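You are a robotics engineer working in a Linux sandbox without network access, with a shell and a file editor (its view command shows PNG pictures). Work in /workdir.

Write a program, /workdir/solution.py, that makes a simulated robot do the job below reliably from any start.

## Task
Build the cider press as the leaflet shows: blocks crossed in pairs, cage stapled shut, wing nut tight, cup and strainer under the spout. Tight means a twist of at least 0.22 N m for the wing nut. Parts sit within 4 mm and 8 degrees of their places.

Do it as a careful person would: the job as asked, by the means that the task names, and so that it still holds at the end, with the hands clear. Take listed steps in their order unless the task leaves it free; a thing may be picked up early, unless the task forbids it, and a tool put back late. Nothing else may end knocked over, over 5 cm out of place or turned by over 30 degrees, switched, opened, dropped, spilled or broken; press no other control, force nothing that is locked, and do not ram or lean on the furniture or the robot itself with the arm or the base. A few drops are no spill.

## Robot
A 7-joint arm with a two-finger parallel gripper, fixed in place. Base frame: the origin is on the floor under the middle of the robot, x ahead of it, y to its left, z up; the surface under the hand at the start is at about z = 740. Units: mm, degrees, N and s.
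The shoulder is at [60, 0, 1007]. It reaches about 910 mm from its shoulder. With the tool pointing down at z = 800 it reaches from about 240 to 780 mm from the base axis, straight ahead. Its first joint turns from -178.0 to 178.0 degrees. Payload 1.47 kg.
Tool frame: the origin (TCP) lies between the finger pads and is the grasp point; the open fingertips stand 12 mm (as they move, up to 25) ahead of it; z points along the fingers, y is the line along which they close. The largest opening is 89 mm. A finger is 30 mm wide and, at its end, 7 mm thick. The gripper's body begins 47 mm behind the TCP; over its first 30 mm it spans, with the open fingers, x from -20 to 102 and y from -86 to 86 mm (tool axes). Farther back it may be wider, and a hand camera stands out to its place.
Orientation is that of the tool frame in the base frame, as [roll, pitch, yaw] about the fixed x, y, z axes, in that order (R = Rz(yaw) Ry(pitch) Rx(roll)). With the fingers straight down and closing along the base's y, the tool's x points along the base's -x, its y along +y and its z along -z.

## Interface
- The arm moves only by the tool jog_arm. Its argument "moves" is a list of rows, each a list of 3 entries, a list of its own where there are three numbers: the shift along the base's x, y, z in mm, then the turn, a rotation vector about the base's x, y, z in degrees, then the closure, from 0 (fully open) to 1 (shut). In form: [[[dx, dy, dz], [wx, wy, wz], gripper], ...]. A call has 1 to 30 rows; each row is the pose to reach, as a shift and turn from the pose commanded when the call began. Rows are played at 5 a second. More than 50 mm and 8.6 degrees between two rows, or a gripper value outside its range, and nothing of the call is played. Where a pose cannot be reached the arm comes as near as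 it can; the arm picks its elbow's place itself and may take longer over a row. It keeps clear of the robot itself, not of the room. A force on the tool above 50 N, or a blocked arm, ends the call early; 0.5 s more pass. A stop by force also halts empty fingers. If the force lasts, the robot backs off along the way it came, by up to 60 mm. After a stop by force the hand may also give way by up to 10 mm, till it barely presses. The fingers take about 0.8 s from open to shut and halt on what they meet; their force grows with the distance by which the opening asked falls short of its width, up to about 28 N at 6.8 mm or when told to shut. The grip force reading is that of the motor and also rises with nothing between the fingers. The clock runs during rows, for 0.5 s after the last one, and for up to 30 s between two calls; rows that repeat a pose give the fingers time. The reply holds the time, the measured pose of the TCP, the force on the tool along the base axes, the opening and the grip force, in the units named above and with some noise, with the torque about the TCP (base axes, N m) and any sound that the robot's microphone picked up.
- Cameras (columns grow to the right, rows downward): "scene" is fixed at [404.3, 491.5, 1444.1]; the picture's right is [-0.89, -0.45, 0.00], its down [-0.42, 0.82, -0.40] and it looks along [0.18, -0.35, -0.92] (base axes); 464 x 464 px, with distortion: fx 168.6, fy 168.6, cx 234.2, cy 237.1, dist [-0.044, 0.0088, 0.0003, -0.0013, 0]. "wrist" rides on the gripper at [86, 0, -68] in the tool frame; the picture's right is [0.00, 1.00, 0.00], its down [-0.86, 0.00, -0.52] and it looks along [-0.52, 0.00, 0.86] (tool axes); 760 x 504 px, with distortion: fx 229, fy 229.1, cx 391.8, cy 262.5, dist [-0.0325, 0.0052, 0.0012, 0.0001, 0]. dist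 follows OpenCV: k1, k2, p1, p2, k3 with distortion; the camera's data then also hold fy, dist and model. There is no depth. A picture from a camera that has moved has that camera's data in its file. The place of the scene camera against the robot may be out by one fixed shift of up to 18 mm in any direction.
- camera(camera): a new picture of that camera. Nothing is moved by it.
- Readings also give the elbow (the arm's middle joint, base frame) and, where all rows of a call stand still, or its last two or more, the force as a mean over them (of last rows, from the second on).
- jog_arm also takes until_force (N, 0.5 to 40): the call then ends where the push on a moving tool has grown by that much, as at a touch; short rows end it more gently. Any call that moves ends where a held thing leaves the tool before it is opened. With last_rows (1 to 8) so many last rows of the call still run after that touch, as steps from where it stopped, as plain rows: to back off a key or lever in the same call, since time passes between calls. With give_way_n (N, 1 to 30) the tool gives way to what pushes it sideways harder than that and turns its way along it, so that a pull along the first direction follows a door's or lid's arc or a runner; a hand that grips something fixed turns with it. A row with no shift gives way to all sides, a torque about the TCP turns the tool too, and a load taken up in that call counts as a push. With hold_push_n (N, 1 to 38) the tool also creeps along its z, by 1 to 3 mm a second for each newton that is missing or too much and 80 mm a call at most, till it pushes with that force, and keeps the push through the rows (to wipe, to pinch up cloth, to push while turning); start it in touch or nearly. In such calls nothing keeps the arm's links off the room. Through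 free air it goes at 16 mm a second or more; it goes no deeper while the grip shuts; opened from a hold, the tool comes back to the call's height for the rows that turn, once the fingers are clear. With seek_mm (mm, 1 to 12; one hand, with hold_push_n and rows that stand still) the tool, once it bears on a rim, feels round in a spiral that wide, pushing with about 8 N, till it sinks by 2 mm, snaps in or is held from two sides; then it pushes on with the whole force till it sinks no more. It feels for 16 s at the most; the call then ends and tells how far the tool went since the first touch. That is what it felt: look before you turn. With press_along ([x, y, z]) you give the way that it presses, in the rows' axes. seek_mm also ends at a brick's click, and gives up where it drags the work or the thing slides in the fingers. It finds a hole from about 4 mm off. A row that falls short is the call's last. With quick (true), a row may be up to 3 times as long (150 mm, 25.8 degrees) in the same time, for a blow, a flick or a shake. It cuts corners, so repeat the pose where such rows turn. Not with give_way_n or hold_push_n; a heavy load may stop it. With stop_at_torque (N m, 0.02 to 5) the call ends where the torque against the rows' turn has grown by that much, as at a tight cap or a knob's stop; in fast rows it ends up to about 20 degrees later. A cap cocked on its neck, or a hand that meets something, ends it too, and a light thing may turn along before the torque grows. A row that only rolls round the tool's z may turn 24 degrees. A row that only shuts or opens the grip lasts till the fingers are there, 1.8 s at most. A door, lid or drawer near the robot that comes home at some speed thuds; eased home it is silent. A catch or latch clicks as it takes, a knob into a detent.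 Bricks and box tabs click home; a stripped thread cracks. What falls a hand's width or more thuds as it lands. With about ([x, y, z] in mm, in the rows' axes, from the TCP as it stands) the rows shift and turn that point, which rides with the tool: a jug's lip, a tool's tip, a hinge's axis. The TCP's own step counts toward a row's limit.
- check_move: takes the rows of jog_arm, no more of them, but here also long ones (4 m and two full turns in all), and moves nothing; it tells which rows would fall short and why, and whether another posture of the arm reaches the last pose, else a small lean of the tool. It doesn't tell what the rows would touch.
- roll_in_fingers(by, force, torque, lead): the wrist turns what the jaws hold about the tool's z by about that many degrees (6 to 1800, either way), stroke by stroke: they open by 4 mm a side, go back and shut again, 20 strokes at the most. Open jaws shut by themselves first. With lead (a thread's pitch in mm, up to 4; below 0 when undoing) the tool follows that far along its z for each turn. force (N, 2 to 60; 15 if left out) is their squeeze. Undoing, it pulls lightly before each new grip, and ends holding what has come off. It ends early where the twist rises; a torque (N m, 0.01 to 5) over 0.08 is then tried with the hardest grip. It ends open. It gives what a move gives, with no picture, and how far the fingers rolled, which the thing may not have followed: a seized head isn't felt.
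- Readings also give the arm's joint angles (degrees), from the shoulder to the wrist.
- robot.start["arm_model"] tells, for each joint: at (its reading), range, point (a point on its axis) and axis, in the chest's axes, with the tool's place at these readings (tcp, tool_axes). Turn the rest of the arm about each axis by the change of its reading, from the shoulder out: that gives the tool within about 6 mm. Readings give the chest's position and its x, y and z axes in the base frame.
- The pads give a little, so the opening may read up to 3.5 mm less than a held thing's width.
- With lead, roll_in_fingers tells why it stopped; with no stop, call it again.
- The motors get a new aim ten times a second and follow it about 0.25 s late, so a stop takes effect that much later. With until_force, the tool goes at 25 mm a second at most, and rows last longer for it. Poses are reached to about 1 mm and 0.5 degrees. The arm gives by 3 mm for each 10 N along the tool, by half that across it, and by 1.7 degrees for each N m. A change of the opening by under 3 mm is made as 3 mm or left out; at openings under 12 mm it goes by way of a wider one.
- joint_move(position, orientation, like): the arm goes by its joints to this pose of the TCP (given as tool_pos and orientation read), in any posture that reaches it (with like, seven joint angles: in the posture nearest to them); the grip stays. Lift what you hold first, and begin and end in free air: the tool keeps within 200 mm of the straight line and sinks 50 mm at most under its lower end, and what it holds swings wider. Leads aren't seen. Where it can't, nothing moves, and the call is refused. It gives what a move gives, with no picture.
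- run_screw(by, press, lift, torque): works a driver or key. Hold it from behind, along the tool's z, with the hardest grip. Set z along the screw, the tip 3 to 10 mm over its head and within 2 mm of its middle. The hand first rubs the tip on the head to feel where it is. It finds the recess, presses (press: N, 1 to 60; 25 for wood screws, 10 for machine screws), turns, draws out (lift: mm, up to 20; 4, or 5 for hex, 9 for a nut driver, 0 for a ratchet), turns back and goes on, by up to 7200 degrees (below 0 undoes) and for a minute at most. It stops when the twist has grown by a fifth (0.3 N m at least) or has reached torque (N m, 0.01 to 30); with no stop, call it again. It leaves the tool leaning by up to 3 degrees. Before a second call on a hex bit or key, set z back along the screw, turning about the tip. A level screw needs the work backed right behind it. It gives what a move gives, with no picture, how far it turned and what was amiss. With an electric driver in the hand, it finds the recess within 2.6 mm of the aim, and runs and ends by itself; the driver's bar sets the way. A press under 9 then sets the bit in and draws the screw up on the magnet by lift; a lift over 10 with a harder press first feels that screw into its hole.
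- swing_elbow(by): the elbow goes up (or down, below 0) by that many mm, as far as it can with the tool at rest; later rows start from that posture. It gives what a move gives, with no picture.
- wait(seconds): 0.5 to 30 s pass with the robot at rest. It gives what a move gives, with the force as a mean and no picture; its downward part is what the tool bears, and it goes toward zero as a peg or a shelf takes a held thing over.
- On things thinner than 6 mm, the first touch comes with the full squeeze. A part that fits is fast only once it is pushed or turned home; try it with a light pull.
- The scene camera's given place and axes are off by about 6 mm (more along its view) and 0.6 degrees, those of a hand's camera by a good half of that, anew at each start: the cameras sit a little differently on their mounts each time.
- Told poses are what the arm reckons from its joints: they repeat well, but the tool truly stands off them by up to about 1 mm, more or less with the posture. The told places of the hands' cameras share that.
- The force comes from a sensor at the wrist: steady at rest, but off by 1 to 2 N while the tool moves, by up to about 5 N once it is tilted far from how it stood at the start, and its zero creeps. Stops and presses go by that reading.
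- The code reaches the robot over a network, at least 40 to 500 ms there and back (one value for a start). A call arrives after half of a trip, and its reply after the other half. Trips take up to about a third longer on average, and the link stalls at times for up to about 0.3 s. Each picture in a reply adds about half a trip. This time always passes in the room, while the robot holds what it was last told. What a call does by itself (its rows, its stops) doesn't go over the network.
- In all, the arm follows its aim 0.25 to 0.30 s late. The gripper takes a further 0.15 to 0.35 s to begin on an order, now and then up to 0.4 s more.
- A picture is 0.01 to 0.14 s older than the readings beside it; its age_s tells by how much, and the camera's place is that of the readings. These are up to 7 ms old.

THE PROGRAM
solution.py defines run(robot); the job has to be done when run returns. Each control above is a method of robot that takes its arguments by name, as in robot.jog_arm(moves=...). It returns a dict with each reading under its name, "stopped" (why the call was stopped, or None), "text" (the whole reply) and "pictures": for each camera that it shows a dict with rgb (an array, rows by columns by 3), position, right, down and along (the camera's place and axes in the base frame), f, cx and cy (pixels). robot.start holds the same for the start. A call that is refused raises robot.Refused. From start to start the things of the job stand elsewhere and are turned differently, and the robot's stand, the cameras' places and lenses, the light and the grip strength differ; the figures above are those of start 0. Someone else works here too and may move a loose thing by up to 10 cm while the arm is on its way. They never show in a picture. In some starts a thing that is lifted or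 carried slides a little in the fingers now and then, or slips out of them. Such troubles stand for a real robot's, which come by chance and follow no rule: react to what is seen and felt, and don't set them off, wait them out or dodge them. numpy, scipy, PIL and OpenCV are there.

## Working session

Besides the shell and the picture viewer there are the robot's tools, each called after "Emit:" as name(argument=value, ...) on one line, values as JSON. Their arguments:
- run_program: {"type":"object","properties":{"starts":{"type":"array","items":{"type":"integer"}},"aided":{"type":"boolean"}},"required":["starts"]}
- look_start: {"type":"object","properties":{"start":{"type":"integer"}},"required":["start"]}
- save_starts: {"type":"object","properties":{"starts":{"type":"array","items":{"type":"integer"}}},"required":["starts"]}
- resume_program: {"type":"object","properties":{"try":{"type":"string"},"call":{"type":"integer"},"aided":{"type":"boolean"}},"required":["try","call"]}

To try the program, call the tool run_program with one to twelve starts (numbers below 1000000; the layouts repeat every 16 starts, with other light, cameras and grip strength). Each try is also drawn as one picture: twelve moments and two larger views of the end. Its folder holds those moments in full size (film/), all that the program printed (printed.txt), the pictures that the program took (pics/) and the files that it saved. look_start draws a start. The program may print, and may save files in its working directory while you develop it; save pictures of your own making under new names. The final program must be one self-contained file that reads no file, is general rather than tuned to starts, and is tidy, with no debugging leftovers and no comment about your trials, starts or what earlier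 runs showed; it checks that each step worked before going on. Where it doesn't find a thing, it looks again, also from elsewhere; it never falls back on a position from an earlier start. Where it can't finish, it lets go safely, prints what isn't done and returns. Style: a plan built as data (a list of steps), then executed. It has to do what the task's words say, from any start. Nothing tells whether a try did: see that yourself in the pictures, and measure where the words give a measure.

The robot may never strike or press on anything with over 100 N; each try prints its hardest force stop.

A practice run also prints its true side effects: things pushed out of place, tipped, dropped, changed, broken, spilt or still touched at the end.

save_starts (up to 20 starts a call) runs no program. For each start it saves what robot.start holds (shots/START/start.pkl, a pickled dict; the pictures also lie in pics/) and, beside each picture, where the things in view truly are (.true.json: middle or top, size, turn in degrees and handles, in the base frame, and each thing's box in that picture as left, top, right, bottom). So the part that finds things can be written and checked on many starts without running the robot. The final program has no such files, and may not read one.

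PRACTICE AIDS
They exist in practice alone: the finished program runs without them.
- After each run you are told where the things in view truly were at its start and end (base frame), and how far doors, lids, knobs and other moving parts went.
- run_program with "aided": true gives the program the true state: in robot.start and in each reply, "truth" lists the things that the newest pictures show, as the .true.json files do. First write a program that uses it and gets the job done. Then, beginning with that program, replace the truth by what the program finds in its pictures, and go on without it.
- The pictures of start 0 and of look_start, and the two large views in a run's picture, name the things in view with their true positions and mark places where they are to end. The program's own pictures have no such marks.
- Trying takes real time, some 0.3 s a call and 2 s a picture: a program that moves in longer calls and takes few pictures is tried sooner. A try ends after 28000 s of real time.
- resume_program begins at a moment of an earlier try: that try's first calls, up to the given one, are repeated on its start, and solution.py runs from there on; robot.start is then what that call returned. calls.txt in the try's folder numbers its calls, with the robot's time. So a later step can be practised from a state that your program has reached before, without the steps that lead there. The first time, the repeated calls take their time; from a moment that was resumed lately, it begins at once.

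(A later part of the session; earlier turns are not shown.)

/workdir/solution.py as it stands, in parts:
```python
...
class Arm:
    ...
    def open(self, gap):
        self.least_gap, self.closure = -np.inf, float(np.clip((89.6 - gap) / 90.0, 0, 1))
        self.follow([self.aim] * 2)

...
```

```bash
cd /workdir; grep -E "roll|wring" runs/033_start87/log.txt | cut -c1-170
```

```text
[11]    roll -176 q [-24.  -26.9  25.9 134.4  12.2  70.6  83.8] off [0.3 1.4 0.2] miss [-0.7 -0.9  0. ] F [-4.  -1.8  1.2]
[14]    roll 180 q [  9.9 -24.   -2.9 134.9  -1.3  68.9 -84.5] off [-0.1  1.5  0.4] miss [-0.2  0.1  0.1] F [ 0.3 -0.4  0.3]
[17]    roll -180 q [-22.5 -26.6  24.8 134.5  11.4  70.4  84.8] off [-0.1  1.5  0.4] miss [-1.2  0.2  0.4] F [-3.   0.1  0.9]
[20]    roll 181 q [  9.2 -23.9  -2.2 134.9  -1.1  69.  -84.8] off [0.2 1.2 0.3] miss [-0.2 -0.1 -0.2] F [-0.2 -0.4  0. ]
[23]    roll -180 q [-23.2 -26.7  25.4 134.7  11.8  70.2  84.2] off [0.2 1.2 0.3] miss [-0.9 -0.6  0.1] F [-4.7 -1.7  1. ]
[26]    roll 180 q [ 10.3 -23.6  -3.2 134.8  -1.4  68.9 -84.1] off [0.4 1.2 0.4] miss [ 0.6 -0.5 -0.1] F [ 0.  -0.6  0.1]
[29]    roll -180 q [-22.3 -26.8  24.6 135.1  11.6  69.7  84.7] off [0.4 1.2 0.4] miss [-0.8 -1.1  0.1] F [-2.  -3.2  0.9]
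[32]    roll 180 q [  9.3 -23.8  -2.2 135.1  -1.   68.8 -84.5] off [0.1 1.4 0.3] miss [-0.6  0.8  0.2] F [ 0.2 -0.8  0. ]
[35]    roll -180 q [-22.9 -26.6  25.2 135.   11.7  69.9  84.1] off [0.1 1.4 0.3] miss [-1.  -0.1 -0.5] F [-3.4 -0.1  0.8]
[38]    roll 180 q [ 10.5 -23.8  -3.5 135.1  -1.4  68.5 -84.2] off [0.3 1.2 0.5] miss [ 0.3 -0.4  0. ] F [ 0.  -0.3  0. ]
[41]    roll -180 q [-21.5 -26.4  23.9 135.2  11.4  69.6  84.3] off [0.3 1.2 0.5] miss [-1.  -0.5  0.5] F [-3.3 -0.2  0.9]
[44]    roll 181 q [  9.6 -23.9  -2.6 135.4  -1.2  68.4 -84.9] off [0.2 1.4 0.5] miss [-0.3 -0.2  0.1] F [ 0.3 -0.5  0.2]
[47]    roll -180 q [-22.8 -26.7  25.1 135.3  11.7  69.5  84.7] off [0.2 1.4 0.5] miss [-1.1 -0.8 -0.1] F [-4.3 -1.9  1.5]
[50]    roll 180 q [ 10.6 -23.3  -3.5 135.   -1.4  68.7 -84.3] off [0.4 1.4 0.4] miss [ 0.4  0.  -0.5] F [ 0.1 -0.6  0.1]
[53]    roll -180 q [-22.1 -26.5  24.6 135.3  11.4  69.4  85. ] off [0.4 1.4 0.4] miss [-0.8 -0.8  0.3] F [-1.3 -2.6  0.5]
[56]    roll 180 q [  9.2 -23.8  -2.2 135.6  -1.   68.1 -84.5] off [0.3 1.5 0.2] miss [-0.2  0.3  0.2] F [ 0.  -0.5  0.2]
[59]    roll -180 q [-20.9 -26.1  23.7 135.4  10.8  69.2  85. ] off [0.3 1.5 0.2] miss [-0.8 -0.3 -0.1] F [-3.8  0.6  0.5]
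[62]    roll 181 q [ 10.4 -23.8  -3.5 135.7  -1.4  67.9 -84.7] off [0.4 1.5 0.3] miss [ 0.2 -0.7  0.2] F [ 0.  -0.5  0.3]
[65]    roll -180 q [-22.  -26.5  24.5 135.7  11.5  68.9  84.9] off [0.4 1.5 0.3] miss [-0.9 -1.   0.1] F [-1.6 -5.1  0.4]
[68]    roll 180 q [ 11.1 -23.7  -3.8 135.8  -1.8  67.8 -83.2] off [0.4 1.2 0.1] miss [-0.   0.3 -0.3] F [-0.1 -0.5  0.3]
[71]    roll -179 q [-21.2 -26.4  23.8 136.   11.2  68.6  84.9] off [0.4 1.2 0.1] miss [-0.7 -1.1 -0.4] F [-0.3 -2.9  0.2]
[74]    roll 180 q [ 11.5 -23.5  -4.4 135.8  -1.8  67.7 -83.4] off [0.2 1.3 0.2] miss [ 0.1 -0.2 -0.3] F [-0.1 -0.6  0.3]
[77]    roll -180 q [-20.7 -26.1  23.4 135.9  11.   68.7  85. ] off [0.2 1.3 0.2] miss [-1.2 -1.1  0.1] F [-1.4 -3.   0.2]
[80]    roll 180 q [ 10.2 -23.6  -3.2 135.8  -1.4  67.8 -84.3] off [0.1 1.3 0.3] miss [-0.2  0.2  1. ] F [ 0.1 -0.3  0.2]
[83]    roll -180 q [  8.  -23.5  -1.2 135.9  -0.5  67.7 -70.7] off [0.1 1.3 0.3] miss [0. 0. 0.] F [-0.7  1.2  0.2]
[97]   wring True idle 0.00 twist 0.41
```

```bash
cd /workdir && bash dev/build.sh && rm -rf src_034 && cp -r src src_034 && cp solution.py /workdir/solution_034.bak && awk 'length>120{print FILENAME": "FNR}' solution.py; grep -nE "open\(['\"]|pickle|truth|imwrite|print\(|import " solution.py; grep -niE "trial|earlier run|start [0-9]|debug|todo" solution.py; python3 - <<'E'
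import ast,re
src=open('/workdir/solution.py').read(); t=ast.parse(src)
names=set()
for n in ast.walk(t):
    if isinstance(n,(ast.FunctionDef,ast.ClassDef)): names.add(n.name)
    if isinstance(n,ast.Name) and isinstance(n.ctx,ast.Store): names.add(n.id)
    if isinstance(n,ast.alias): names.add(n.asname or n.name)
print('used once:',[n for n in names if len(re.findall(r'\b'+n+r'\b',src))<2])
E
sed -n 1,95p solution.py; cat src/20_hand.py
```

```text
2291 solution.py
9:from contextlib import suppress
10:from copy import copy
11:from dataclasses import dataclass, field, replace
12:from functools import cached_property, lru_cache
13:from itertools import cycle, dropwhile, islice, product
14:from operator import itemgetter
16:import cv2
17:import numpy as np
18:from scipy import fft, linalg
19:from scipy.spatial import ConvexHull
20:from scipy.spatial.transform import Rotation
2281:                print(f"{step.name}: {setback}")
2291:    print("not done: " + ", ".join(step.name for step in left) if left else "the cider press is built")
used once: ['__post_init__']
"""Builds the cider press that the leaflet shows.

PLAN lists the parts and their places in the leaflet's order, and Builder carries it out. Things are found by fitting
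the edges of their shapes to pictures of the hand's camera. Each part is looked at before it is taken, in the hand and
after it has been let go; one that has been moved, or has slid or fallen, is found again, set upright and put in anew.

Poses are 4 x 4 matrices in the base frame. Units are mm, degrees, N and N m.
"""
from contextlib import suppress
from copy import copy
from dataclasses import dataclass, field, replace
from functools import cached_property, lru_cache
from itertools import cycle, dropwhile, islice, product
from operator import itemgetter

import cv2
import numpy as np
from scipy import fft, linalg
from scipy.spatial import ConvexHull
from scipy.spatial.transform import Rotation

# ------------------------------------------------------------------ geometry

UP = np.array([0.0, 0.0, 1.0])


def shift(x=0.0, y=0.0, z=0.0):
    pose = np.eye(4)
    pose[:3, 3] = x, y, z
    return pose


def turn(x=0.0, y=0.0, z=0.0):
    """The pose of a rotation vector, in degrees."""
    pose = np.eye(4)
    pose[:3, :3] = cv2.Rodrigues(np.radians([float(x), float(y), float(z)]))[0]
    return pose


def inverse(pose):
    back = np.eye(4)
    back[:3, :3] = pose[:3, :3].T
    back[:3, 3] = -pose[:3, :3].T @ pose[:3, 3]
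    return back


def apply(pose, points):
    return np.asarray(points, float) @ pose[:3, :3].T + pose[:3, 3]


def unit(vectors):
    return vectors / np.maximum(np.linalg.norm(vectors, axis=-1, keepdims=True), 1e-9)


def wrap(degrees):
    return (degrees + 180.0) % 360.0 - 180.0


def yaw_of(pose):
    return np.degrees(np.arctan2(pose[1, 0], pose[0, 0]))


def between(start, end):
    """Shift and rotation vector, in the base's axes, from one pose to another."""
    spin = Rotation.from_matrix(end[:3, :3] @ start[:3, :3].T).as_rotvec(degrees=True)
    return end[:3, 3] - start[:3, 3], spin


def apart(start, end):
    """Distance and angle between two poses."""
    return tuple(np.linalg.norm(part) for part in between(start, end))


def moved(pose, by, spin=(0, 0, 0)):
    """A pose shifted, and turned about its own origin, in the base's axes."""
    return shift(*(pose[:3, 3] + by)) @ turn(*spin) @ shift(*-pose[:3, 3]) @ pose


def spun(pose, angle, about=None):
    """A pose turned about the vertical through a point, or through its origin."""
    about = pose[:3, 3] if about is None else about
    return shift(*about) @ turn(z=angle) @ shift(*-about) @ pose


def level(pose):
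    """A pose at the same place and with the same heading, but level."""
    return shift(*pose[:3, 3]) @ turn(z=yaw_of(pose))


def steps_to(start, end, length, angle):
    """Poses along the straight way, the end included, no more than that length and angle apart."""
    by, spin = between(start, end)
    count = max(1, int(np.ceil(max(np.linalg.norm(by) / length, np.linalg.norm(spin) / angle))))
    return [moved(start, by * share, spin * share) for share in np.arange(1, count + 1) / count]



# ------------------------------------------------------------------ the hand

OPEN = 88.8
WRIST = 247.0       # how far the wrist lies behind the TCP


def tool_down(yaw, lean=0.0):
    """Fingers down with the camera toward yaw; a lean tips the hand's back toward the camera's side."""
    return turn(z=yaw) @ turn(y=lean) @ turn(x=180)


def tip_of(gap):
    """How far the fingertips stand ahead of the TCP at an opening."""
    return np.sqrt(55.0 ** 2 - (gap / 2 - 9.0) ** 2) - 29.9


def hand_shape(gap):
    """Fingers, linkage and body at an opening, in the tool's frame."""
    return _hand_shape(int(round(gap)))


@lru_cache(maxsize=None)
def _hand_shape(gap):
    half, tip, hand = gap / 2, tip_of(gap), Shape()
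    for at in (np.eye(4), turn(z=180)):
        hand.box(-15.5, 15.5, half, half + 7, tip - 39, tip, at, edges=False)
        hand.box(-13, 13, half + 4, half + 12, tip - 44, tip - 11, at, edges=False)
        knuckle = [(half + 33, tip - 58), (half + 33, tip - 68), (half + 5, tip - 50)]
        for rest in ([(half + 5, tip - 36), (half + 17, tip - 38)], [(48, -97), (14, -76)]):
            hand.solid([(x, y, z) for x in (-13, 13) for y, z in knuckle + rest], at)
        hand.solid([(x, y, z) for x in (-8, 8) for y, z in ((-7, -5), (9, -5), (25, 42), (23, 52), (6, 62), (-7, 55))],
                   at @ shift(0, 35, -91) @ turn(x=-np.degrees(np.arcsin((half - 9) / 55))))
    return hand.solid([(x * a, y * b, z) for a in (-1, 1) for b in (-1, 1) for x, y, z in (
        (20, 40, -47), (15, 50, -49), (26, 44, -56), (20, 54, -60), (30, 30, -77), (22, 54, -90),
        (34, 20, -110), (38, 12, -150), (20, 47, -145))])


@lru_cache(maxsize=None)
def _hand_skin(gap):
    rear = Shape().box(-58, -30, -16, 16, -123, -85, edges=False)
    rear.solid([(x, y, z) for y in (-22, 22) for x, z in ((104, -56), (120, -84), (112, -102), (84, -106), (66, -78))])
    rear.solid([(x, y, z) for y in (-10, 10) for x, z in ((76, -86), (86, -100), (30, -132), (30, -112))])
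    rear.drum(39, -190, -150).box(-11, 11, -56, -30, -184, -162, edges=False)
    hulls = _hand_shape(gap).hulls
    pads, links = hulls[0:10:5], hulls[1:5] + hulls[6:]
    return (np.vstack([skin(hull, 5.0) for hull in pads]),
            np.vstack([skin(hull, 9.0) for hull in links + rear.hulls]))


def hand_skin(gap):
    """Points on the two pads, and on all the rest of the hand with its camera and boxes."""
    return _hand_skin(int(round(gap)))


@dataclass(eq=False)
class Grip:
    """A way to hold a thing: the tool's pose in the thing's frame, and the point between the pads.

    With a skew the jaws come on turned by that much, and line the thing up as they shut.
    For an axial grip they have to come and go along the fingers.
    """
    pose: np.ndarray
    point: np.ndarray
    width: float
    cost: float
    skew: float = 0.0
    axial: bool = False

    @property
    def opening(self):
        return min(OPEN, self.width + 22 + 0.9 * abs(self.skew))

    @property
    def release(self):
        return self.width + 9


def pinches(floor, height, width, yaws, leans, offsets=(0,), skews=(0,), cost=0.0):
    """Grips on a thing of some width that rises by a height from the floor down to which the pads may reach."""
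    pad = np.array([(x, 0, tip_of(width) - z) for x in np.linspace(-15, 15, 31) for z in range(38)])
    grips = []
    for yaw, lean, offset, skew in product(yaws, leans, offsets, skews):
        across, _, up = apply(tool_down(0, lean), pad).T
        at = floor @ turn(z=yaw) @ shift(offset)
        pose = at @ shift(-across[up < up.min() + height].mean(), 0, -up.min()) @ tool_down(0, lean)
        grips.append(Grip(pose, at[:3, 3], width, cost + (lean / 30) ** 2 + (offset / 30) ** 2 + abs(skew) / 8, skew))
    return grips
```

Emit:
run_program(starts=[97,98,99,100,101,102,103,104,105,106,107,108])

```text
start 97: the program ran to its end; ended at 2908 s after 1005 calls; force stops 0; side effects: none; picture: runs/034_start97/film.png
truly, at the start (base frame, mm): drain disc middle [272.0, 129.0, 752.0], turned -13.0 degrees; half-moon board middle [279.0, 286.0, 753.0], turned -88.0 degrees; half-moon board middle [463.0, 490.0, 753.0], turned 130.0 degrees; press block middle [482.0, 367.0, 750.0], turned -26.0 degrees; press block middle [295.0, 508.0, 750.0], turned -2.0 degrees; press block middle [276.0, 412.0, 750.0], turned -179.0 degrees; press block middle [519.0, 147.0, 750.0], turned -18.0 degrees; press block middle [706.0, 310.0, 750.0], turned -3.0 degrees; press block middle [707.0, 161.0, 750.0], turned -166.0 degrees; cage half middle [583.0, -61.0, 787.0], turned 7.0 degrees; cage half middle [343.0, -310.0, 787.0], turned 81.0 degrees; cage staple middle [397.0, -522.0, 746.0], turned -135.0 degrees; cage staple middle [565.0, -389.0, 746.0], turned 120.0 degrees; red pressure plate middle [527.0, -581.0, 749.0], turned 40.0 degrees; thrust washer middle [297.0, -582.0, 750.0], turned -121.0 degrees; juice cup middle [255.0, -135.0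, 767.0], turned 142.0 degrees
truly, at the end (base frame, mm): half-moon board middle [410.0, -27.0, 867.0], turned 90.0 degrees; half-moon board middle [411.0, -95.0, 867.0], turned -90.0 degrees; press block middle [411.0, -32.0, 910.0], turned 0.0 degrees; press block middle [412.0, -88.0, 910.0], turned 0.0 degrees; press block middle [381.0, -62.0, 890.0], turned 89.0 degrees; press block middle [439.0, -58.0, 890.0], turned 90.0 degrees; press block middle [439.0, -60.0, 930.0], turned 90.0 degrees; press block middle [380.0, -59.0, 930.0], turned 89.0 degrees; cage half middle [411.0, -17.0, 891.0], turned 90.0 degrees; cage half middle [411.0, -102.0, 891.0], turned -90.0 degrees; cage staple middle [264.0, 404.0, 761.0], turned -30.0 degrees; cage staple middle [503.0, -59.0, 926.0], turned 91.0 degrees; red pressure plate middle [527.0, -581.0, 749.0], turned 40.0 degrees; thrust washer middle [297.0, -582.0, 750.0], turned -121.0 degrees; juice cup middle [255.0, -135.0, 767.0], turned 142.0 degrees; juice strainer middle [377.0, -430.0, 748.0], turned 44.0 degrees
staple 1: it slipped out of the fingers
staple 1: there is no safe grip on the staple
staple 1: there is no safe grip on the staple
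staple 1: it slipped out of the fingers
staple 1: it slipped out of the fingers
staple 1: it slipped out of the fingers
staple 1: there is no safe grip on the staple
staple 1: there is no safe grip on the staple
staple 2: there is no safe grip on the staple
staple 2: there is no safe grip on the staple
staple 2: there is no safe grip on the staple
staple 2: there is no safe grip on the staple
staple 2: there is no safe grip on the staple
staple 2: there is no safe grip on the staple
staple 2: there is no safe grip on the staple
staple 2: there is no safe grip on the staple
staple 2: there is no safe grip on the staple
staple 2: there is no safe grip on the staple
staple 2: there is no safe grip on the staple
staple 2: there is no safe grip on the staple
staple 2: there is no safe grip on the staple
staple 2: there is no safe grip on the staple
staple 2: there is no safe grip on the staple
staple 2: there is no safe grip on the staple
staple 2: there is no safe grip on the staple
staple 2: there is no safe grip on the staple
staple 2: there is no safe grip on the staple
staple 2: there is no safe grip on the staple
staple 2: there is no safe grip on the staple
staple 2: there is no safe grip on the staple
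staple 2: there is no safe grip on the staple
staple 2: there is no safe grip on the staple
staple 2: there is no safe grip on the staple
staple 2: there is no safe grip on the staple
staple 2: there is no safe grip on the staple
staple 2: there is no safe grip on the staple
staple 2: there is no safe grip on the staple
staple 2: there is no safe grip on the staple
staple 2: there is no safe grip on the staple
staple 2: there is no safe grip on the staple
staple 2: there is no safe grip on the staple
staple 2: there is no safe grip on the staple
staple 2: there is no safe grip on the staple
staple 2: there is no safe grip on the staple
staple 2: there is no safe grip on the staple
staple 2: there is no safe grip on the staple
staple 2: there is no safe grip on the staple
staple 2: there is no safe grip on the staple
not done: staple 2, pressure plate, washer, wing nut, wing nut tight, cup, strainer

start 98: the program ran to its end; ended at 1189 s after 661 calls; force stops 0; side effects: none; picture: runs/034_start98/film.png
truly, at the start (base frame, mm): drain disc middle [299.0, 283.0, 752.0], turned -154.0 degrees; half-moon board middle [494.0, 277.0, 753.0], turned 46.0 degrees; half-moon board middle [674.0, 545.0, 753.0], turned -151.0 degrees; press block middle [341.0, 470.0, 750.0], turned -89.0 degrees; press block middle [285.0, 547.0, 750.0], turned 83.0 degrees; press block middle [469.0, 466.0, 750.0], turned 153.0 degrees; press block middle [373.0, 656.0, 750.0], turned 32.0 degrees; press block middle [479.0, 567.0, 750.0], turned 4.0 degrees; press block middle [633.0, 378.0, 750.0], turned -175.0 degrees; cage half middle [683.0, 264.0, 787.0], turned 76.0 degrees; cage half middle [528.0, -160.0, 787.0], turned 109.0 degrees; cage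 staple middle [650.0, 35.0, 746.0], turned 141.0 degrees; cage staple middle [471.0, -403.0, 746.0], turned -178.0 degrees; red pressure plate middle [359.0, -312.0, 749.0], turned -178.0 degrees; thrust washer middle [389.0, -448.0, 750.0], turned -68.0 degrees; juice cup middle [319.0, 41.0, 767.0], turned 15.0 degrees
truly, at the end (base frame, mm): half-moon board middle [460.0, 56.0, 867.0], turned -90.0 degrees; press block middle [460.0, 118.0, 910.0], turned 180.0 degrees; press block middle [488.0, 90.0, 930.0], turned 90.0 degrees; press block middle [433.0, 90.0, 930.0], turned 90.0 degrees; press block middle [460.0, 62.0, 910.0], turned 180.0 degrees; cage half middle [461.0, 49.0, 891.0], turned -90.0 degrees; cage half middle [460.0, 132.0, 891.0], turned 90.0 degrees; cage staple middle [370.0, 90.0, 926.0], turned 90.0 degrees; cage staple middle [551.0, 91.0, 926.0], turned 89.0 degrees; red pressure plate middle [460.0, 90.0, 949.0], turned -178.0 degrees; thrust washer middle [460.0, 89.0, 960.0], turned -68.0 degrees; juice cup middle [460.0, -54.0, 783.0], turned -90.0 degrees; juice strainer middle [460.0, -42.0, 810.0], turned -95.0 degrees; wing nut middle [460.0, 90.0, 980.0], turned 45.0 degrees; staple holder middle [580.0, -320.0, 756.0], turned -90.0 degrees
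half-moon board 2: the grip on the half-moon board failed
the cider press is built

start 99: the program ran to its end; ended at 1225 s after 667 calls; force stops 0; side effects: none; picture: runs/034_start99/film.png
truly, at the start (base frame, mm): drain disc middle [293.0, 224.0, 752.0], turned 19.0 degrees; half-moon board middle [283.0, 392.0, 753.0], turned -94.0 degrees; half-moon board middle [471.0, 368.0, 753.0], turned 130.0 degrees; press block middle [247.0, 520.0, 750.0], turned -108.0 degrees; press block middle [303.0, 613.0, 750.0], turned -89.0 degrees; press block middle [345.0, 498.0, 750.0], turned -37.0 degrees; press block middle [591.0, 557.0, 750.0], turned 32.0 degrees; press block middle [503.0, 560.0, 750.0], turned -85.0 degrees; press block middle [687.0, 392.0, 750.0], turned 100.0 degrees; cage half middle [662.0, 185.0, 787.0], turned -25.0 degrees; cage half middle [494.0, -190.0, 787.0], turned -69.0 degrees; cage staple middle [238.0, -500.0, 746.0], turned 26.0 degrees; cage staple middle [421.0, -491.0, 746.0], turned 108.0 degrees; red pressure plate middle [402.0, -354.0, 749.0], turned 103.0 degrees; thrust washer middle [243.0, -435.0, 750.0], turned -119.0 degrees; juice cup middle [309.0, -224.0, 767.0], turned -138.0 degrees
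truly, at the end (base frame, mm): half-moon board middle [410.0, 6.0, 867.0], turned -90.0 degrees; press block middle [411.0, 68.0, 910.0], turned 180.0 degrees; press block middle [438.0, 40.0, 930.0], turned 90.0 degrees; press block middle [411.0, 11.0, 910.0], turned 179.0 degrees; press block middle [382.0, 40.0, 930.0], turned 90.0 degrees; cage half middle [410.0, -2.0, 891.0], turned -90.0 degrees; cage half middle [410.0, 82.0, 891.0], turned 90.0 degrees; cage staple middle [501.0, 41.0, 926.0], turned 90.0 degrees; cage staple middle [319.0, 40.0, 926.0], turned 90.0 degrees; red pressure plate middle [410.0, 39.0, 949.0], turned 104.0 degrees; thrust washer middle [410.0, 39.0, 960.0], turned -112.0 degrees; juice cup middle [410.0, -104.0, 783.0], turned -90.0 degrees; juice strainer middle [410.0, -93.0, 810.0], turned 84.0 degrees; wing nut middle [410.0, 40.0, 980.0], turned -128.0 degrees; staple holder middle [530.0, -370.0, 756.0], turned -90.0 degrees
half-moon board 2: it slipped out of the fingers
block 3: it slipped out of the fingers
staple 1: the staple has slid too far in the fingers
the cider press is built

start 100: the program ran to its end; ended at 1258 s after 606 calls; force stops 0; side effects: none; picture: runs/034_start100/film.png
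truly, at the start (base frame, mm): drain disc middle [323.0, 186.0, 752.0], turned -85.0 degrees; half-moon board middle [590.0, 499.0, 753.0], turned -72.0 degrees; half-moon board middle [478.0, 298.0, 753.0], turned -144.0 degrees; press block middle [339.0, 363.0, 750.0], turned -97.0 degrees; press block middle [291.0, 490.0, 750.0], turned -108.0 degrees; press block middle [374.0, 541.0, 750.0], turned -82.0 degrees; press block middle [424.0, 495.0, 750.0], turned -95.0 degrees; press block middle [658.0, 285.0, 750.0], turned -12.0 degrees; press block middle [805.0, 285.0, 750.0], turned 146.0 degrees; cage half middle [699.0, 31.0, 787.0], turned 87.0 degrees; cage half middle [594.0, -187.0, 787.0], turned -43.0 degrees; cage staple middle [470.0, -408.0, 746.0], turned -73.0 degrees; cage staple middle [479.0, -336.0, 746.0], turned 99.0 degrees; red pressure plate middle [291.0, -366.0, 749.0], turned 38.0 degrees; thrust washer middle [394.0, -364.0, 750.0], turned -100.0 degrees; juice cup middle [406.0, -219.0, 768.0], turned 83.0 degrees
truly, at the end (base frame, mm): half-moon board middle [460.0, -44.0, 867.0], turned -90.0 degrees; press block middle [461.0, -38.0, 910.0], turned -180.0 degrees; press block middle [461.0, 18.0, 910.0], turned -180.0 degrees; press block middle [432.0, -10.0, 930.0], turned 90.0 degrees; press block middle [488.0, -10.0, 930.0], turned 91.0 degrees; cage half middle [461.0, -52.0, 891.0], turned -90.0 degrees; cage half middle [461.0, 32.0, 891.0], turned 90.0 degrees; cage staple middle [369.0, -9.0, 926.0], turned 90.0 degrees; cage staple middle [551.0, -11.0, 926.0], turned 90.0 degrees; red pressure plate middle [460.0, -11.0, 949.0], turned 38.0 degrees; thrust washer middle [460.0, -11.0, 960.0], turned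 -101.0 degrees; juice cup middle [461.0, -154.0, 783.0], turned -90.0 degrees; juice strainer middle [461.0, -143.0, 810.0], turned -159.0 degrees; wing nut middle [460.0, -10.0, 980.0], turned -119.0 degrees; washer peg middle [394.0, -364.0, 748.0], turned -100.0 degrees; staple holder middle [580.0, -420.0, 756.0], turned -89.0 degrees
staple 1: it slipped out of the fingers
the cider press is built

start 101: the program ran to its end; ended at 1250 s after 646 calls; force stops 0; side effects: none; picture: runs/034_start101/film.png
truly, at the start (base frame, mm): drain disc middle [331.0, 29.0, 752.0], turned -87.0 degrees; half-moon board middle [347.0, 158.0, 753.0], turned -86.0 degrees; half-moon board middle [547.0, 174.0, 753.0], turned -90.0 degrees; press block middle [320.0, 281.0, 750.0], turned -141.0 degrees; press block middle [370.0, 372.0, 750.0], turned 13.0 degrees; press block middle [536.0, 95.0, 750.0], turned 172.0 degrees; press block middle [789.0, 85.0, 750.0], turned 28.0 degrees; press block middle [516.0, 274.0, 750.0], turned -73.0 degrees; press block middle [660.0, 368.0, 750.0], turned 107.0 degrees; cage half middle [661.0, -63.0, 787.0], turned 101.0 degrees; cage half middle [610.0, -253.0, 787.0], turned 155.0 degrees; cage staple middle [327.0, -443.0, 746.0], turned -2.0 degrees; cage staple middle [491.0, -663.0, 746.0], turned -25.0 degrees; red pressure plate middle [345.0, -540.0, 749.0], turned -115.0 degrees; thrust washer middle [455.0, -581.0, 750.0], turned -105.0 degrees; juice cup middle [518.0, -488.0, 767.0], turned -81.0 degrees
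truly, at the end (base frame, mm): half-moon board middle [461.0, -244.0, 867.0], turned -89.0 degrees; half-moon board middle [459.0, -176.0, 867.0], turned 90.0 degrees; press block middle [461.0, -238.0, 910.0], turned -180.0 degrees; press block middle [432.0, -210.0, 890.0], turned 90.0 degrees; press block middle [488.0, -211.0, 930.0], turned -90.0 degrees; press block middle [460.0, -183.0, 910.0], turned 179.0 degrees; press block middle [432.0, -210.0, 930.0], turned -90.0 degrees; cage half middle [461.0, -168.0, 891.0], turned 90.0 degrees; cage half middle [461.0, -252.0, 891.0], turned -90.0 degrees; cage staple middle [552.0, -210.0, 926.0], turned 90.0 degrees; cage staple middle [370.0, -211.0, 926.0], turned -90.0 degrees; red pressure plate middle [459.0, -211.0, 949.0], turned -113.0 degrees; thrust washer middle [459.0, -210.0, 960.0], turned -111.0 degrees; juice cup middle [460.0, -354.0, 783.0], turned -90.0 degrees; juice strainer middle [461.0, -342.0, 810.0], turned -9.0 degrees; wing nut middle [460.0, -210.0, 980.0], turned -129.0 degrees
block 2: the block isn't where it was seen
the cider press is built

start 102: the program ran to its end; ended at 1079 s after 573 calls; force stops 0; side effects: none; picture: runs/034_start102/film.png
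truly, at the start (base frame, mm): drain disc middle [356.0, 100.0, 752.0], turned -17.0 degrees; half-moon board middle [490.0, 450.0, 753.0], turned 85.0 degrees; half-moon board middle [335.0, 284.0, 753.0], turned -163.0 degrees; press block middle [290.0, 434.0, 750.0], turned 75.0 degrees; press block middle [370.0, 475.0, 750.0], turned -87.0 degrees; press block middle [525.0, 326.0, 750.0], turned 165.0 degrees; press block middle [568.0, 168.0, 750.0], turned 162.0 degrees; press block middle [629.0, 470.0, 750.0], turned -82.0 degrees; press block middle [699.0, 198.0, 750.0], turned -172.0 degrees; cage half middle [628.0, 15.0, 787.0], turned -109.0 degrees; cage half middle [510.0, -352.0, 787.0], turned -90.0 degrees; cage staple middle [338.0, -449.0, 746.0], turned 124.0 degrees; cage staple middle [316.0, -692.0, 746.0], turned -132.0 degrees; red pressure plate middle [447.0, -479.0, 749.0], turned -83.0 degrees; thrust washer middle [366.0, -616.0, 750.0], turned -53.0 degrees; juice cup middle [306.0, -273.0, 767.0], turned 0.0 degrees
truly, at the end (base frame, mm): half-moon board middle [461.0, -145.0, 867.0], turned -89.0 degrees; press block middle [461.0, -82.0, 910.0], turned 179.0 degrees; press block middle [462.0, -138.0, 910.0], turned 180.0 degrees; press block middle [489.0, -110.0, 930.0], turned 89.0 degrees; press block middle [432.0, -110.0, 930.0], turned 90.0 degrees; cage half middle [460.0, -69.0, 891.0], turned 90.0 degrees; cage half middle [460.0, -152.0, 891.0], turned -90.0 degrees; cage staple middle [550.0, -111.0, 926.0], turned -91.0 degrees; cage staple middle [368.0, -111.0, 926.0], turned -90.0 degrees; red pressure plate middle [460.0, -111.0, 949.0], turned -83.0 degrees; thrust washer middle [461.0, -111.0,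 960.0], turned -54.0 degrees; juice cup middle [460.0, -254.0, 783.0], turned -90.0 degrees; juice strainer middle [460.0, -242.0, 810.0], turned -10.0 degrees; wing nut middle [460.0, -110.0, 980.0], turned -127.0 degrees; staple holder middle [580.0, -520.0, 756.0], turned -90.0 degrees
the cider press is built

start 103: the program ran to its end; ended at 1299 s after 668 calls; force stops 0; side effects: none; picture: runs/034_start103/film.png
truly, at the start (base frame, mm): drain disc middle [266.0, 214.0, 752.0], turned 120.0 degrees; half-moon board middle [312.0, 388.0, 753.0], turned -74.0 degrees; half-moon board middle [730.0, 509.0, 753.0], turned 49.0 degrees; press block middle [462.0, 346.0, 750.0], turned -11.0 degrees; press block middle [223.0, 504.0, 750.0], turned -90.0 degrees; press block middle [441.0, 209.0, 750.0], turned -3.0 degrees; press block middle [301.0, 607.0, 750.0], turned -78.0 degrees; press block middle [578.0, 580.0, 750.0], turned -121.0 degrees; press block middle [702.0, 270.0, 750.0], turned 133.0 degrees; cage half middle [629.0, 83.0, 787.0], turned -10.0 degrees; cage half middle [455.0, -199.0, 787.0], turned 82.0 degrees; cage staple middle [382.0, -447.0, 746.0], turned -173.0 degrees; cage staple middle [552.0, -103.0, 746.0], turned 143.0 degrees; red pressure plate middle [412.0, -317.0, 749.0], turned -81.0 degrees; thrust washer middle [228.0, -466.0, 750.0], turned -81.0 degrees; juice cup middle [263.0, -43.0, 767.0], turned 77.0 degrees
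truly, at the end (base frame, mm): half-moon board middle [412.0, 73.0, 867.0], turned 91.0 degrees; half-moon board middle [411.0, 5.0, 867.0], turned -90.0 degrees; press block middle [412.0, 68.0, 910.0], turned 0.0 degrees; press block middle [411.0, 12.0, 910.0], turned 1.0 degrees; press block middle [438.0, 40.0, 930.0], turned -90.0 degrees; press block middle [382.0, 40.0, 930.0], turned -90.0 degrees; cage half middle [410.0, -2.0, 891.0], turned -90.0 degrees; cage half middle [410.0, 82.0, 891.0], turned 90.0 degrees; cage staple middle [319.0, 39.0, 926.0], turned 90.0 degrees; cage staple middle [501.0, 40.0, 926.0], turned 90.0 degrees; red pressure plate middle [410.0, 39.0, 949.0], turned -81.0 degrees; thrust washer middle [411.0, 39.0, 960.0], turned -80.0 degrees; juice cup middle [410.0, -103.0, 783.0], turned -90.0 degrees; juice strainer middle [411.0, -91.0, 810.0], turned -92.0 degrees; wing nut middle [410.0, 40.0, 980.0], turned -130.0 degrees; staple holder middle [530.0, -370.0, 756.0], turned -90.0 degrees
half-moon board 2: the grip on the half-moon board failed
block 2: the block isn't where it was seen
the cider press is built

start 104: the program ran to its end; ended at 1292 s after 634 calls; force stops 0; side effects: none; picture: runs/034_start104/film.png
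truly, at the start (base frame, mm): drain disc middle [332.0, 183.0, 752.0], turned -93.0 degrees; half-moon board middle [350.0, 306.0, 753.0], turned -90.0 degrees; half-moon board middle [525.0, 257.0, 753.0], turned -94.0 degrees; press block middle [306.0, 399.0, 750.0], turned -179.0 degrees; press block middle [375.0, 492.0, 750.0], turned -105.0 degrees; press block middle [636.0, 436.0, 750.0], turned 84.0 degrees; press block middle [496.0, 476.0, 750.0], turned -45.0 degrees; press block middle [796.0, 154.0, 750.0], turned -147.0 degrees; press block middle [535.0, 380.0, 750.0], turned 178.0 degrees; cage half middle [534.0, 130.0, 787.0], turned 76.0 degrees; cage half middle [633.0, -54.0, 787.0], turned 24.0 degrees; cage staple middle [437.0, -563.0, 746.0], turned 9.0 degrees; cage staple middle [533.0, -352.0, 746.0], turned -107.0 degrees; red pressure plate middle [329.0, -409.0, 749.0], turned 97.0 degrees; thrust washer middle [313.0, -525.0, 750.0], turned -59.0 degrees; juice cup middle [342.0, -270.0, 767.0], turned 79.0 degrees
truly, at the end (base frame, mm): half-moon board middle [460.0, -94.0, 867.0], turned -90.0 degrees; half-moon board middle [461.0, -26.0, 867.0], turned 90.0 degrees; press block middle [432.0, -60.0, 890.0], turned 90.0 degrees; press block middle [432.0, -60.0, 930.0], turned -90.0 degrees; press block middle [462.0, -88.0, 910.0], turned 0.0 degrees; press block middle [488.0, -60.0, 930.0], turned 89.0 degrees; press block middle [460.0, -32.0, 910.0], turned -180.0 degrees; cage half middle [460.0, -19.0, 891.0], turned 90.0 degrees; cage half middle [459.0, -102.0, 891.0], turned -90.0 degrees; cage staple middle [368.0, -61.0, 926.0], turned -90.0 degrees; cage staple middle [550.0, -60.0, 926.0], turned -91.0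 degrees; red pressure plate middle [460.0, -61.0, 949.0], turned 97.0 degrees; thrust washer middle [460.0, -61.0, 960.0], turned -66.0 degrees; juice cup middle [460.0, -204.0, 783.0], turned -90.0 degrees; juice strainer middle [460.0, -193.0, 810.0], turned -5.0 degrees; wing nut middle [460.0, -60.0, 980.0], turned -131.0 degrees
the cider press is built

start 105: the program ran to its end; ended at 1313 s after 623 calls; force stops 0; side effects: none; picture: runs/034_start105/film.png
truly, at the start (base frame, mm): drain disc middle [353.0, 153.0, 752.0], turned 94.0 degrees; half-moon board middle [373.0, 320.0, 753.0], turned -178.0 degrees; half-moon board middle [646.0, 386.0, 753.0], turned -84.0 degrees; press block middle [478.0, 308.0, 750.0], turned 133.0 degrees; press block middle [455.0, 433.0, 750.0], turned -104.0 degrees; press block middle [731.0, 512.0, 750.0], turned 163.0 degrees; press block middle [303.0, 382.0, 750.0], turned -96.0 degrees; press block middle [469.0, 562.0, 750.0], turned 87.0 degrees; press block middle [520.0, 172.0, 750.0], turned -167.0 degrees; cage half middle [755.0, 32.0, 787.0], turned -167.0 degrees; cage half middle [593.0, -299.0, 787.0], turned -90.0 degrees; cage staple middle [375.0, -433.0, 746.0], turned 58.0 degrees; cage staple middle [434.0, -293.0, 746.0], turned 77.0 degrees; red pressure plate middle [660.0, -526.0, 749.0], turned 83.0 degrees; thrust washer middle [490.0, -399.0, 750.0], turned -122.0 degrees; juice cup middle [663.0, -187.0, 767.0], turned -10.0 degrees
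truly, at the end (base frame, mm): half-moon board middle [510.0, -44.0, 867.0], turned -90.0 degrees; press block middle [512.0, 18.0, 910.0], turned -179.0 degrees; press block middle [512.0, -38.0, 910.0], turned -180.0 degrees; press block middle [539.0, -10.0, 930.0], turned 91.0 degrees; press block middle [482.0, -10.0, 930.0], turned 90.0 degrees; cage half middle [511.0, -52.0, 891.0], turned -90.0 degrees; cage half middle [511.0, 32.0, 891.0], turned 90.0 degrees; cage staple middle [420.0, -10.0, 926.0], turned 90.0 degrees; cage staple middle [601.0, -10.0, 926.0], turned -89.0 degrees; red pressure plate middle [510.0, -9.0, 949.0], turned 52.0 degrees; thrust washer middle [510.0, -11.0, 960.0], turned -122.0 degrees; juice cup middle [510.0, -153.0, 783.0], turned -90.0 degrees; juice strainer middle [510.0, -142.0, 810.0], turned -90.0 degrees; wing nut middle [510.0, -10.0, 980.0], turned -128.0 degrees; washer peg middle [490.0, -399.0, 748.0], turned -122.0 degrees; staple holder middle [630.0, -420.0, 756.0], turned -90.0 degrees
the cider press is built

start 106: the program ran to its end; ended at 1321 s after 684 calls; force stops 0; side effects: none; picture: runs/034_start106/film.png
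truly, at the start (base frame, mm): drain disc middle [278.0, 384.0, 752.0], turned -94.0 degrees; half-moon board middle [358.0, 519.0, 753.0], turned -93.0 degrees; half-moon board middle [520.0, 482.0, 753.0], turned 92.0 degrees; press block middle [316.0, 646.0, 750.0], turned -41.0 degrees; press block middle [217.0, 685.0, 750.0], turned -102.0 degrees; press block middle [240.0, 537.0, 750.0], turned 81.0 degrees; press block middle [406.0, 637.0, 750.0], turned 81.0 degrees; press block middle [572.0, 618.0, 750.0], turned -92.0 degrees; press block middle [660.0, 524.0, 750.0], turned 120.0 degrees; cage half middle [485.0, 326.0, 787.0], turned 76.0 degrees; cage half middle [602.0, 114.0, 787.0], turned -45.0 degrees; cage staple middle [368.0, -340.0, 746.0], turned -53.0 degrees; cage staple middle [515.0, -390.0, 746.0], turned 47.0 degrees; red pressure plate middle [320.0, -210.0, 749.0], turned 152.0 degrees; thrust washer middle [302.0, -317.0, 750.0], turned -93.0 degrees; juice cup middle [254.0, 113.0, 767.0], turned 179.0 degrees
truly, at the end (base frame, mm): half-moon board middle [411.0, 106.0, 867.0], turned -90.0 degrees; press block middle [411.0, 168.0, 910.0], turned -180.0 degrees; press block middle [411.0, 113.0, 910.0], turned 0.0 degrees; press block middle [438.0, 139.0, 930.0], turned -89.0 degrees; press block middle [382.0, 141.0, 930.0], turned 90.0 degrees; cage half middle [411.0, 181.0, 891.0], turned 90.0 degrees; cage half middle [411.0, 99.0, 891.0], turned -91.0 degrees; cage staple middle [502.0, 140.0, 926.0], turned 89.0 degrees; cage staple middle [321.0, 141.0, 926.0], turned 90.0 degrees; red pressure plate middle [410.0, 140.0, 949.0], turned -172.0 degrees; thrust washer middle [410.0, 140.0, 960.0], turned -67.0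 degrees; juice cup middle [410.0, -4.0, 783.0], turned -90.0 degrees; juice strainer middle [410.0, 10.0, 810.0], turned 135.0 degrees; wing nut middle [410.0, 140.0, 980.0], turned 97.0 degrees; staple holder middle [529.0, -269.0, 756.0], turned -90.0 degrees
cup: it slipped out of the fingers
the cider press is built

start 107: the program ran to its end; ended at 1678 s after 814 calls; force stops 0; side effects: none; picture: runs/034_start107/film.png
truly, at the start (base frame, mm): drain disc middle [364.0, 224.0, 752.0], turned 167.0 degrees; half-moon board middle [357.0, 356.0, 753.0], turned -91.0 degrees; half-moon board middle [803.0, 246.0, 753.0], turned -82.0 degrees; press block middle [296.0, 571.0, 750.0], turned 77.0 degrees; press block middle [386.0, 445.0, 750.0], turned 14.0 degrees; press block middle [383.0, 541.0, 750.0], turned -146.0 degrees; press block middle [747.0, 436.0, 750.0], turned -97.0 degrees; press block middle [504.0, 510.0, 750.0], turned -84.0 degrees; press block middle [576.0, 417.0, 750.0], turned 81.0 degrees; cage half middle [567.0, 191.0, 787.0], turned 88.0 degrees; cage half middle [664.0, 56.0, 787.0], turned -66.0 degrees; cage staple middle [309.0, -315.0, 746.0], turned 47.0 degrees; cage staple middle [453.0, -428.0, 746.0], turned -145.0 degrees; red pressure plate middle [580.0, -270.0, 749.0], turned -17.0 degrees; thrust washer middle [351.0, -479.0, 750.0], turned -101.0 degrees; juice cup middle [434.0, -313.0, 767.0], turned 134.0 degrees
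truly, at the end (base frame, mm): half-moon board middle [460.0, -43.0, 867.0], turned -91.0 degrees; press block middle [461.0, 18.0, 910.0], turned -180.0 degrees; press block middle [488.0, -10.0, 930.0], turned 90.0 degrees; press block middle [432.0, -10.0, 930.0], turned -90.0 degrees; press block middle [461.0, -38.0, 910.0], turned 180.0 degrees; cage half middle [460.0, 32.0, 891.0], turned 90.0 degrees; cage half middle [461.0, -52.0, 891.0], turned -90.0 degrees; cage staple middle [551.0, -10.0, 926.0], turned -90.0 degrees; cage staple middle [369.0, -9.0, 926.0], turned 90.0 degrees; red pressure plate middle [460.0, -10.0, 949.0], turned -23.0 degrees; thrust washer middle [461.0, -11.0, 960.0], turned -103.0 degrees; juice cup middle [460.0, -153.0, 783.0], turned -90.0 degrees; juice strainer middle [460.0, -143.0, 810.0], turned 5.0 degrees; wing nut middle [460.0, -10.0, 980.0], turned -126.0 degrees; staple holder middle [580.0, -420.0, 756.0], turned -90.0 degrees
staple 1: the staple has slid too far in the fingers
staple 1: the staple isn't where it was put
wing nut: it slipped out of the fingers
wing nut: there is no safe grip on the wing nut
wing nut: it slipped out of the fingers
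wing nut: it slipped out of the fingers
the cider press is built

start 108: the program ran to its end; ended at 1236 s after 684 calls; force stops 0; side effects: none; picture: runs/034_start108/film.png
truly, at the start (base frame, mm): drain disc middle [321.0, 447.0, 752.0], turned -47.0 degrees; half-moon board middle [183.0, 410.0, 753.0], turned 45.0 degrees; half-moon board middle [336.0, 766.0, 753.0], turned -14.0 degrees; press block middle [-4.0, 571.0, 750.0], turned 100.0 degrees; press block middle [192.0, 587.0, 750.0], turned -50.0 degrees; press block middle [258.0, 627.0, 750.0], turned -92.0 degrees; press block middle [44.0, 683.0, 750.0], turned 87.0 degrees; press block middle [507.0, 594.0, 750.0], turned -142.0 degrees; press block middle [140.0, 811.0, 750.0], turned 91.0 degrees; cage half middle [575.0, 469.0, 787.0], turned -58.0 degrees; cage half middle [654.0, 216.0, 787.0], turned -24.0 degrees; cage staple middle [700.0, -38.0, 746.0], turned -97.0 degrees; cage staple middle [640.0, 364.0, 746.0], turned -122.0 degrees; red pressure plate middle [887.0, -166.0, 749.0], turned -65.0 degrees; thrust washer middle [661.0, -141.0, 750.0], turned -48.0 degrees; juice cup middle [728.0, 95.0, 767.0], turned 119.0 degrees
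truly, at the end (base frame, mm): half-moon board middle [449.0, 343.0, 867.0], turned 135.0 degrees; half-moon board middle [498.0, 295.0, 867.0], turned -45.0 degrees; press block middle [493.0, 339.0, 890.0], turned 136.0 degrees; press block middle [454.0, 299.0, 890.0], turned -45.0 degrees; press block middle [454.0, 338.0, 910.0], turned -135.0 degrees; press block middle [494.0, 299.0, 910.0], turned 45.0 degrees; press block middle [454.0, 299.0, 930.0], turned 135.0 degrees; press block middle [494.0, 338.0, 930.0], turned 135.0 degrees; cage half middle [503.0, 289.0, 891.0], turned -45.0 degrees; cage half middle [444.0, 348.0, 891.0], turned 135.0 degrees; cage staple middle [538.0, 383.0, 926.0], turned 135.0 degrees; cage staple middle [409.0, 254.0, 926.0], turned 135.0 degrees; red pressure plate middle [474.0, 319.0, 949.0], turned -5.0 degrees; thrust washer middle [474.0, 318.0, 960.0], turned -48.0 degrees; juice cup middle [575.0, 216.0, 783.0], turned -45.0 degrees; juice strainer middle [567.0, 225.0, 810.0], turned -152.0 degrees
look round: the press isn't to be seen from here
staple 2: it slipped out of the fingers
the cider press is built
```

```bash
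cd /workdir; ls runs/034_start97 runs/034_start97/film; ls runs/034_start97/pics | wc -l; tail -12 runs/034_start97/calls.txt; ls runs/034_start97/pics/*wrist.png | sort -t/ -k4 -n | tail -3
```

```text
runs/034_start97:
calls.txt
film
film.png
pics
printed.txt
solution.py

runs/034_start97/film:
00_0s.png
01_83s.png
02_138s.png
03_279s.png
04_432s.png
05_668s.png
06_920s.png
07_1140s.png
08_1405s.png
09_1934s.png
10_2404s.png
11_2908s.png
484
994 2865.4 s joint_move
995 2865.8 s camera
996 2868.3 s joint_move
997 2868.7 s camera
998 2870.8 s joint_move
999 2871.2 s camera
1000 2891.9 s joint_move
1001 2894.3 s jog_arm
1002 2896.7 s jog_arm
1003 2900.7 s jog_arm
1004 2904.8 s jog_arm
1005 2908.2 s jog_arm
runs/034_start97/pics/1066_wrist.png
runs/034_start97/pics/1068_wrist.png
runs/034_start97/pics/1070_wrist.png
```

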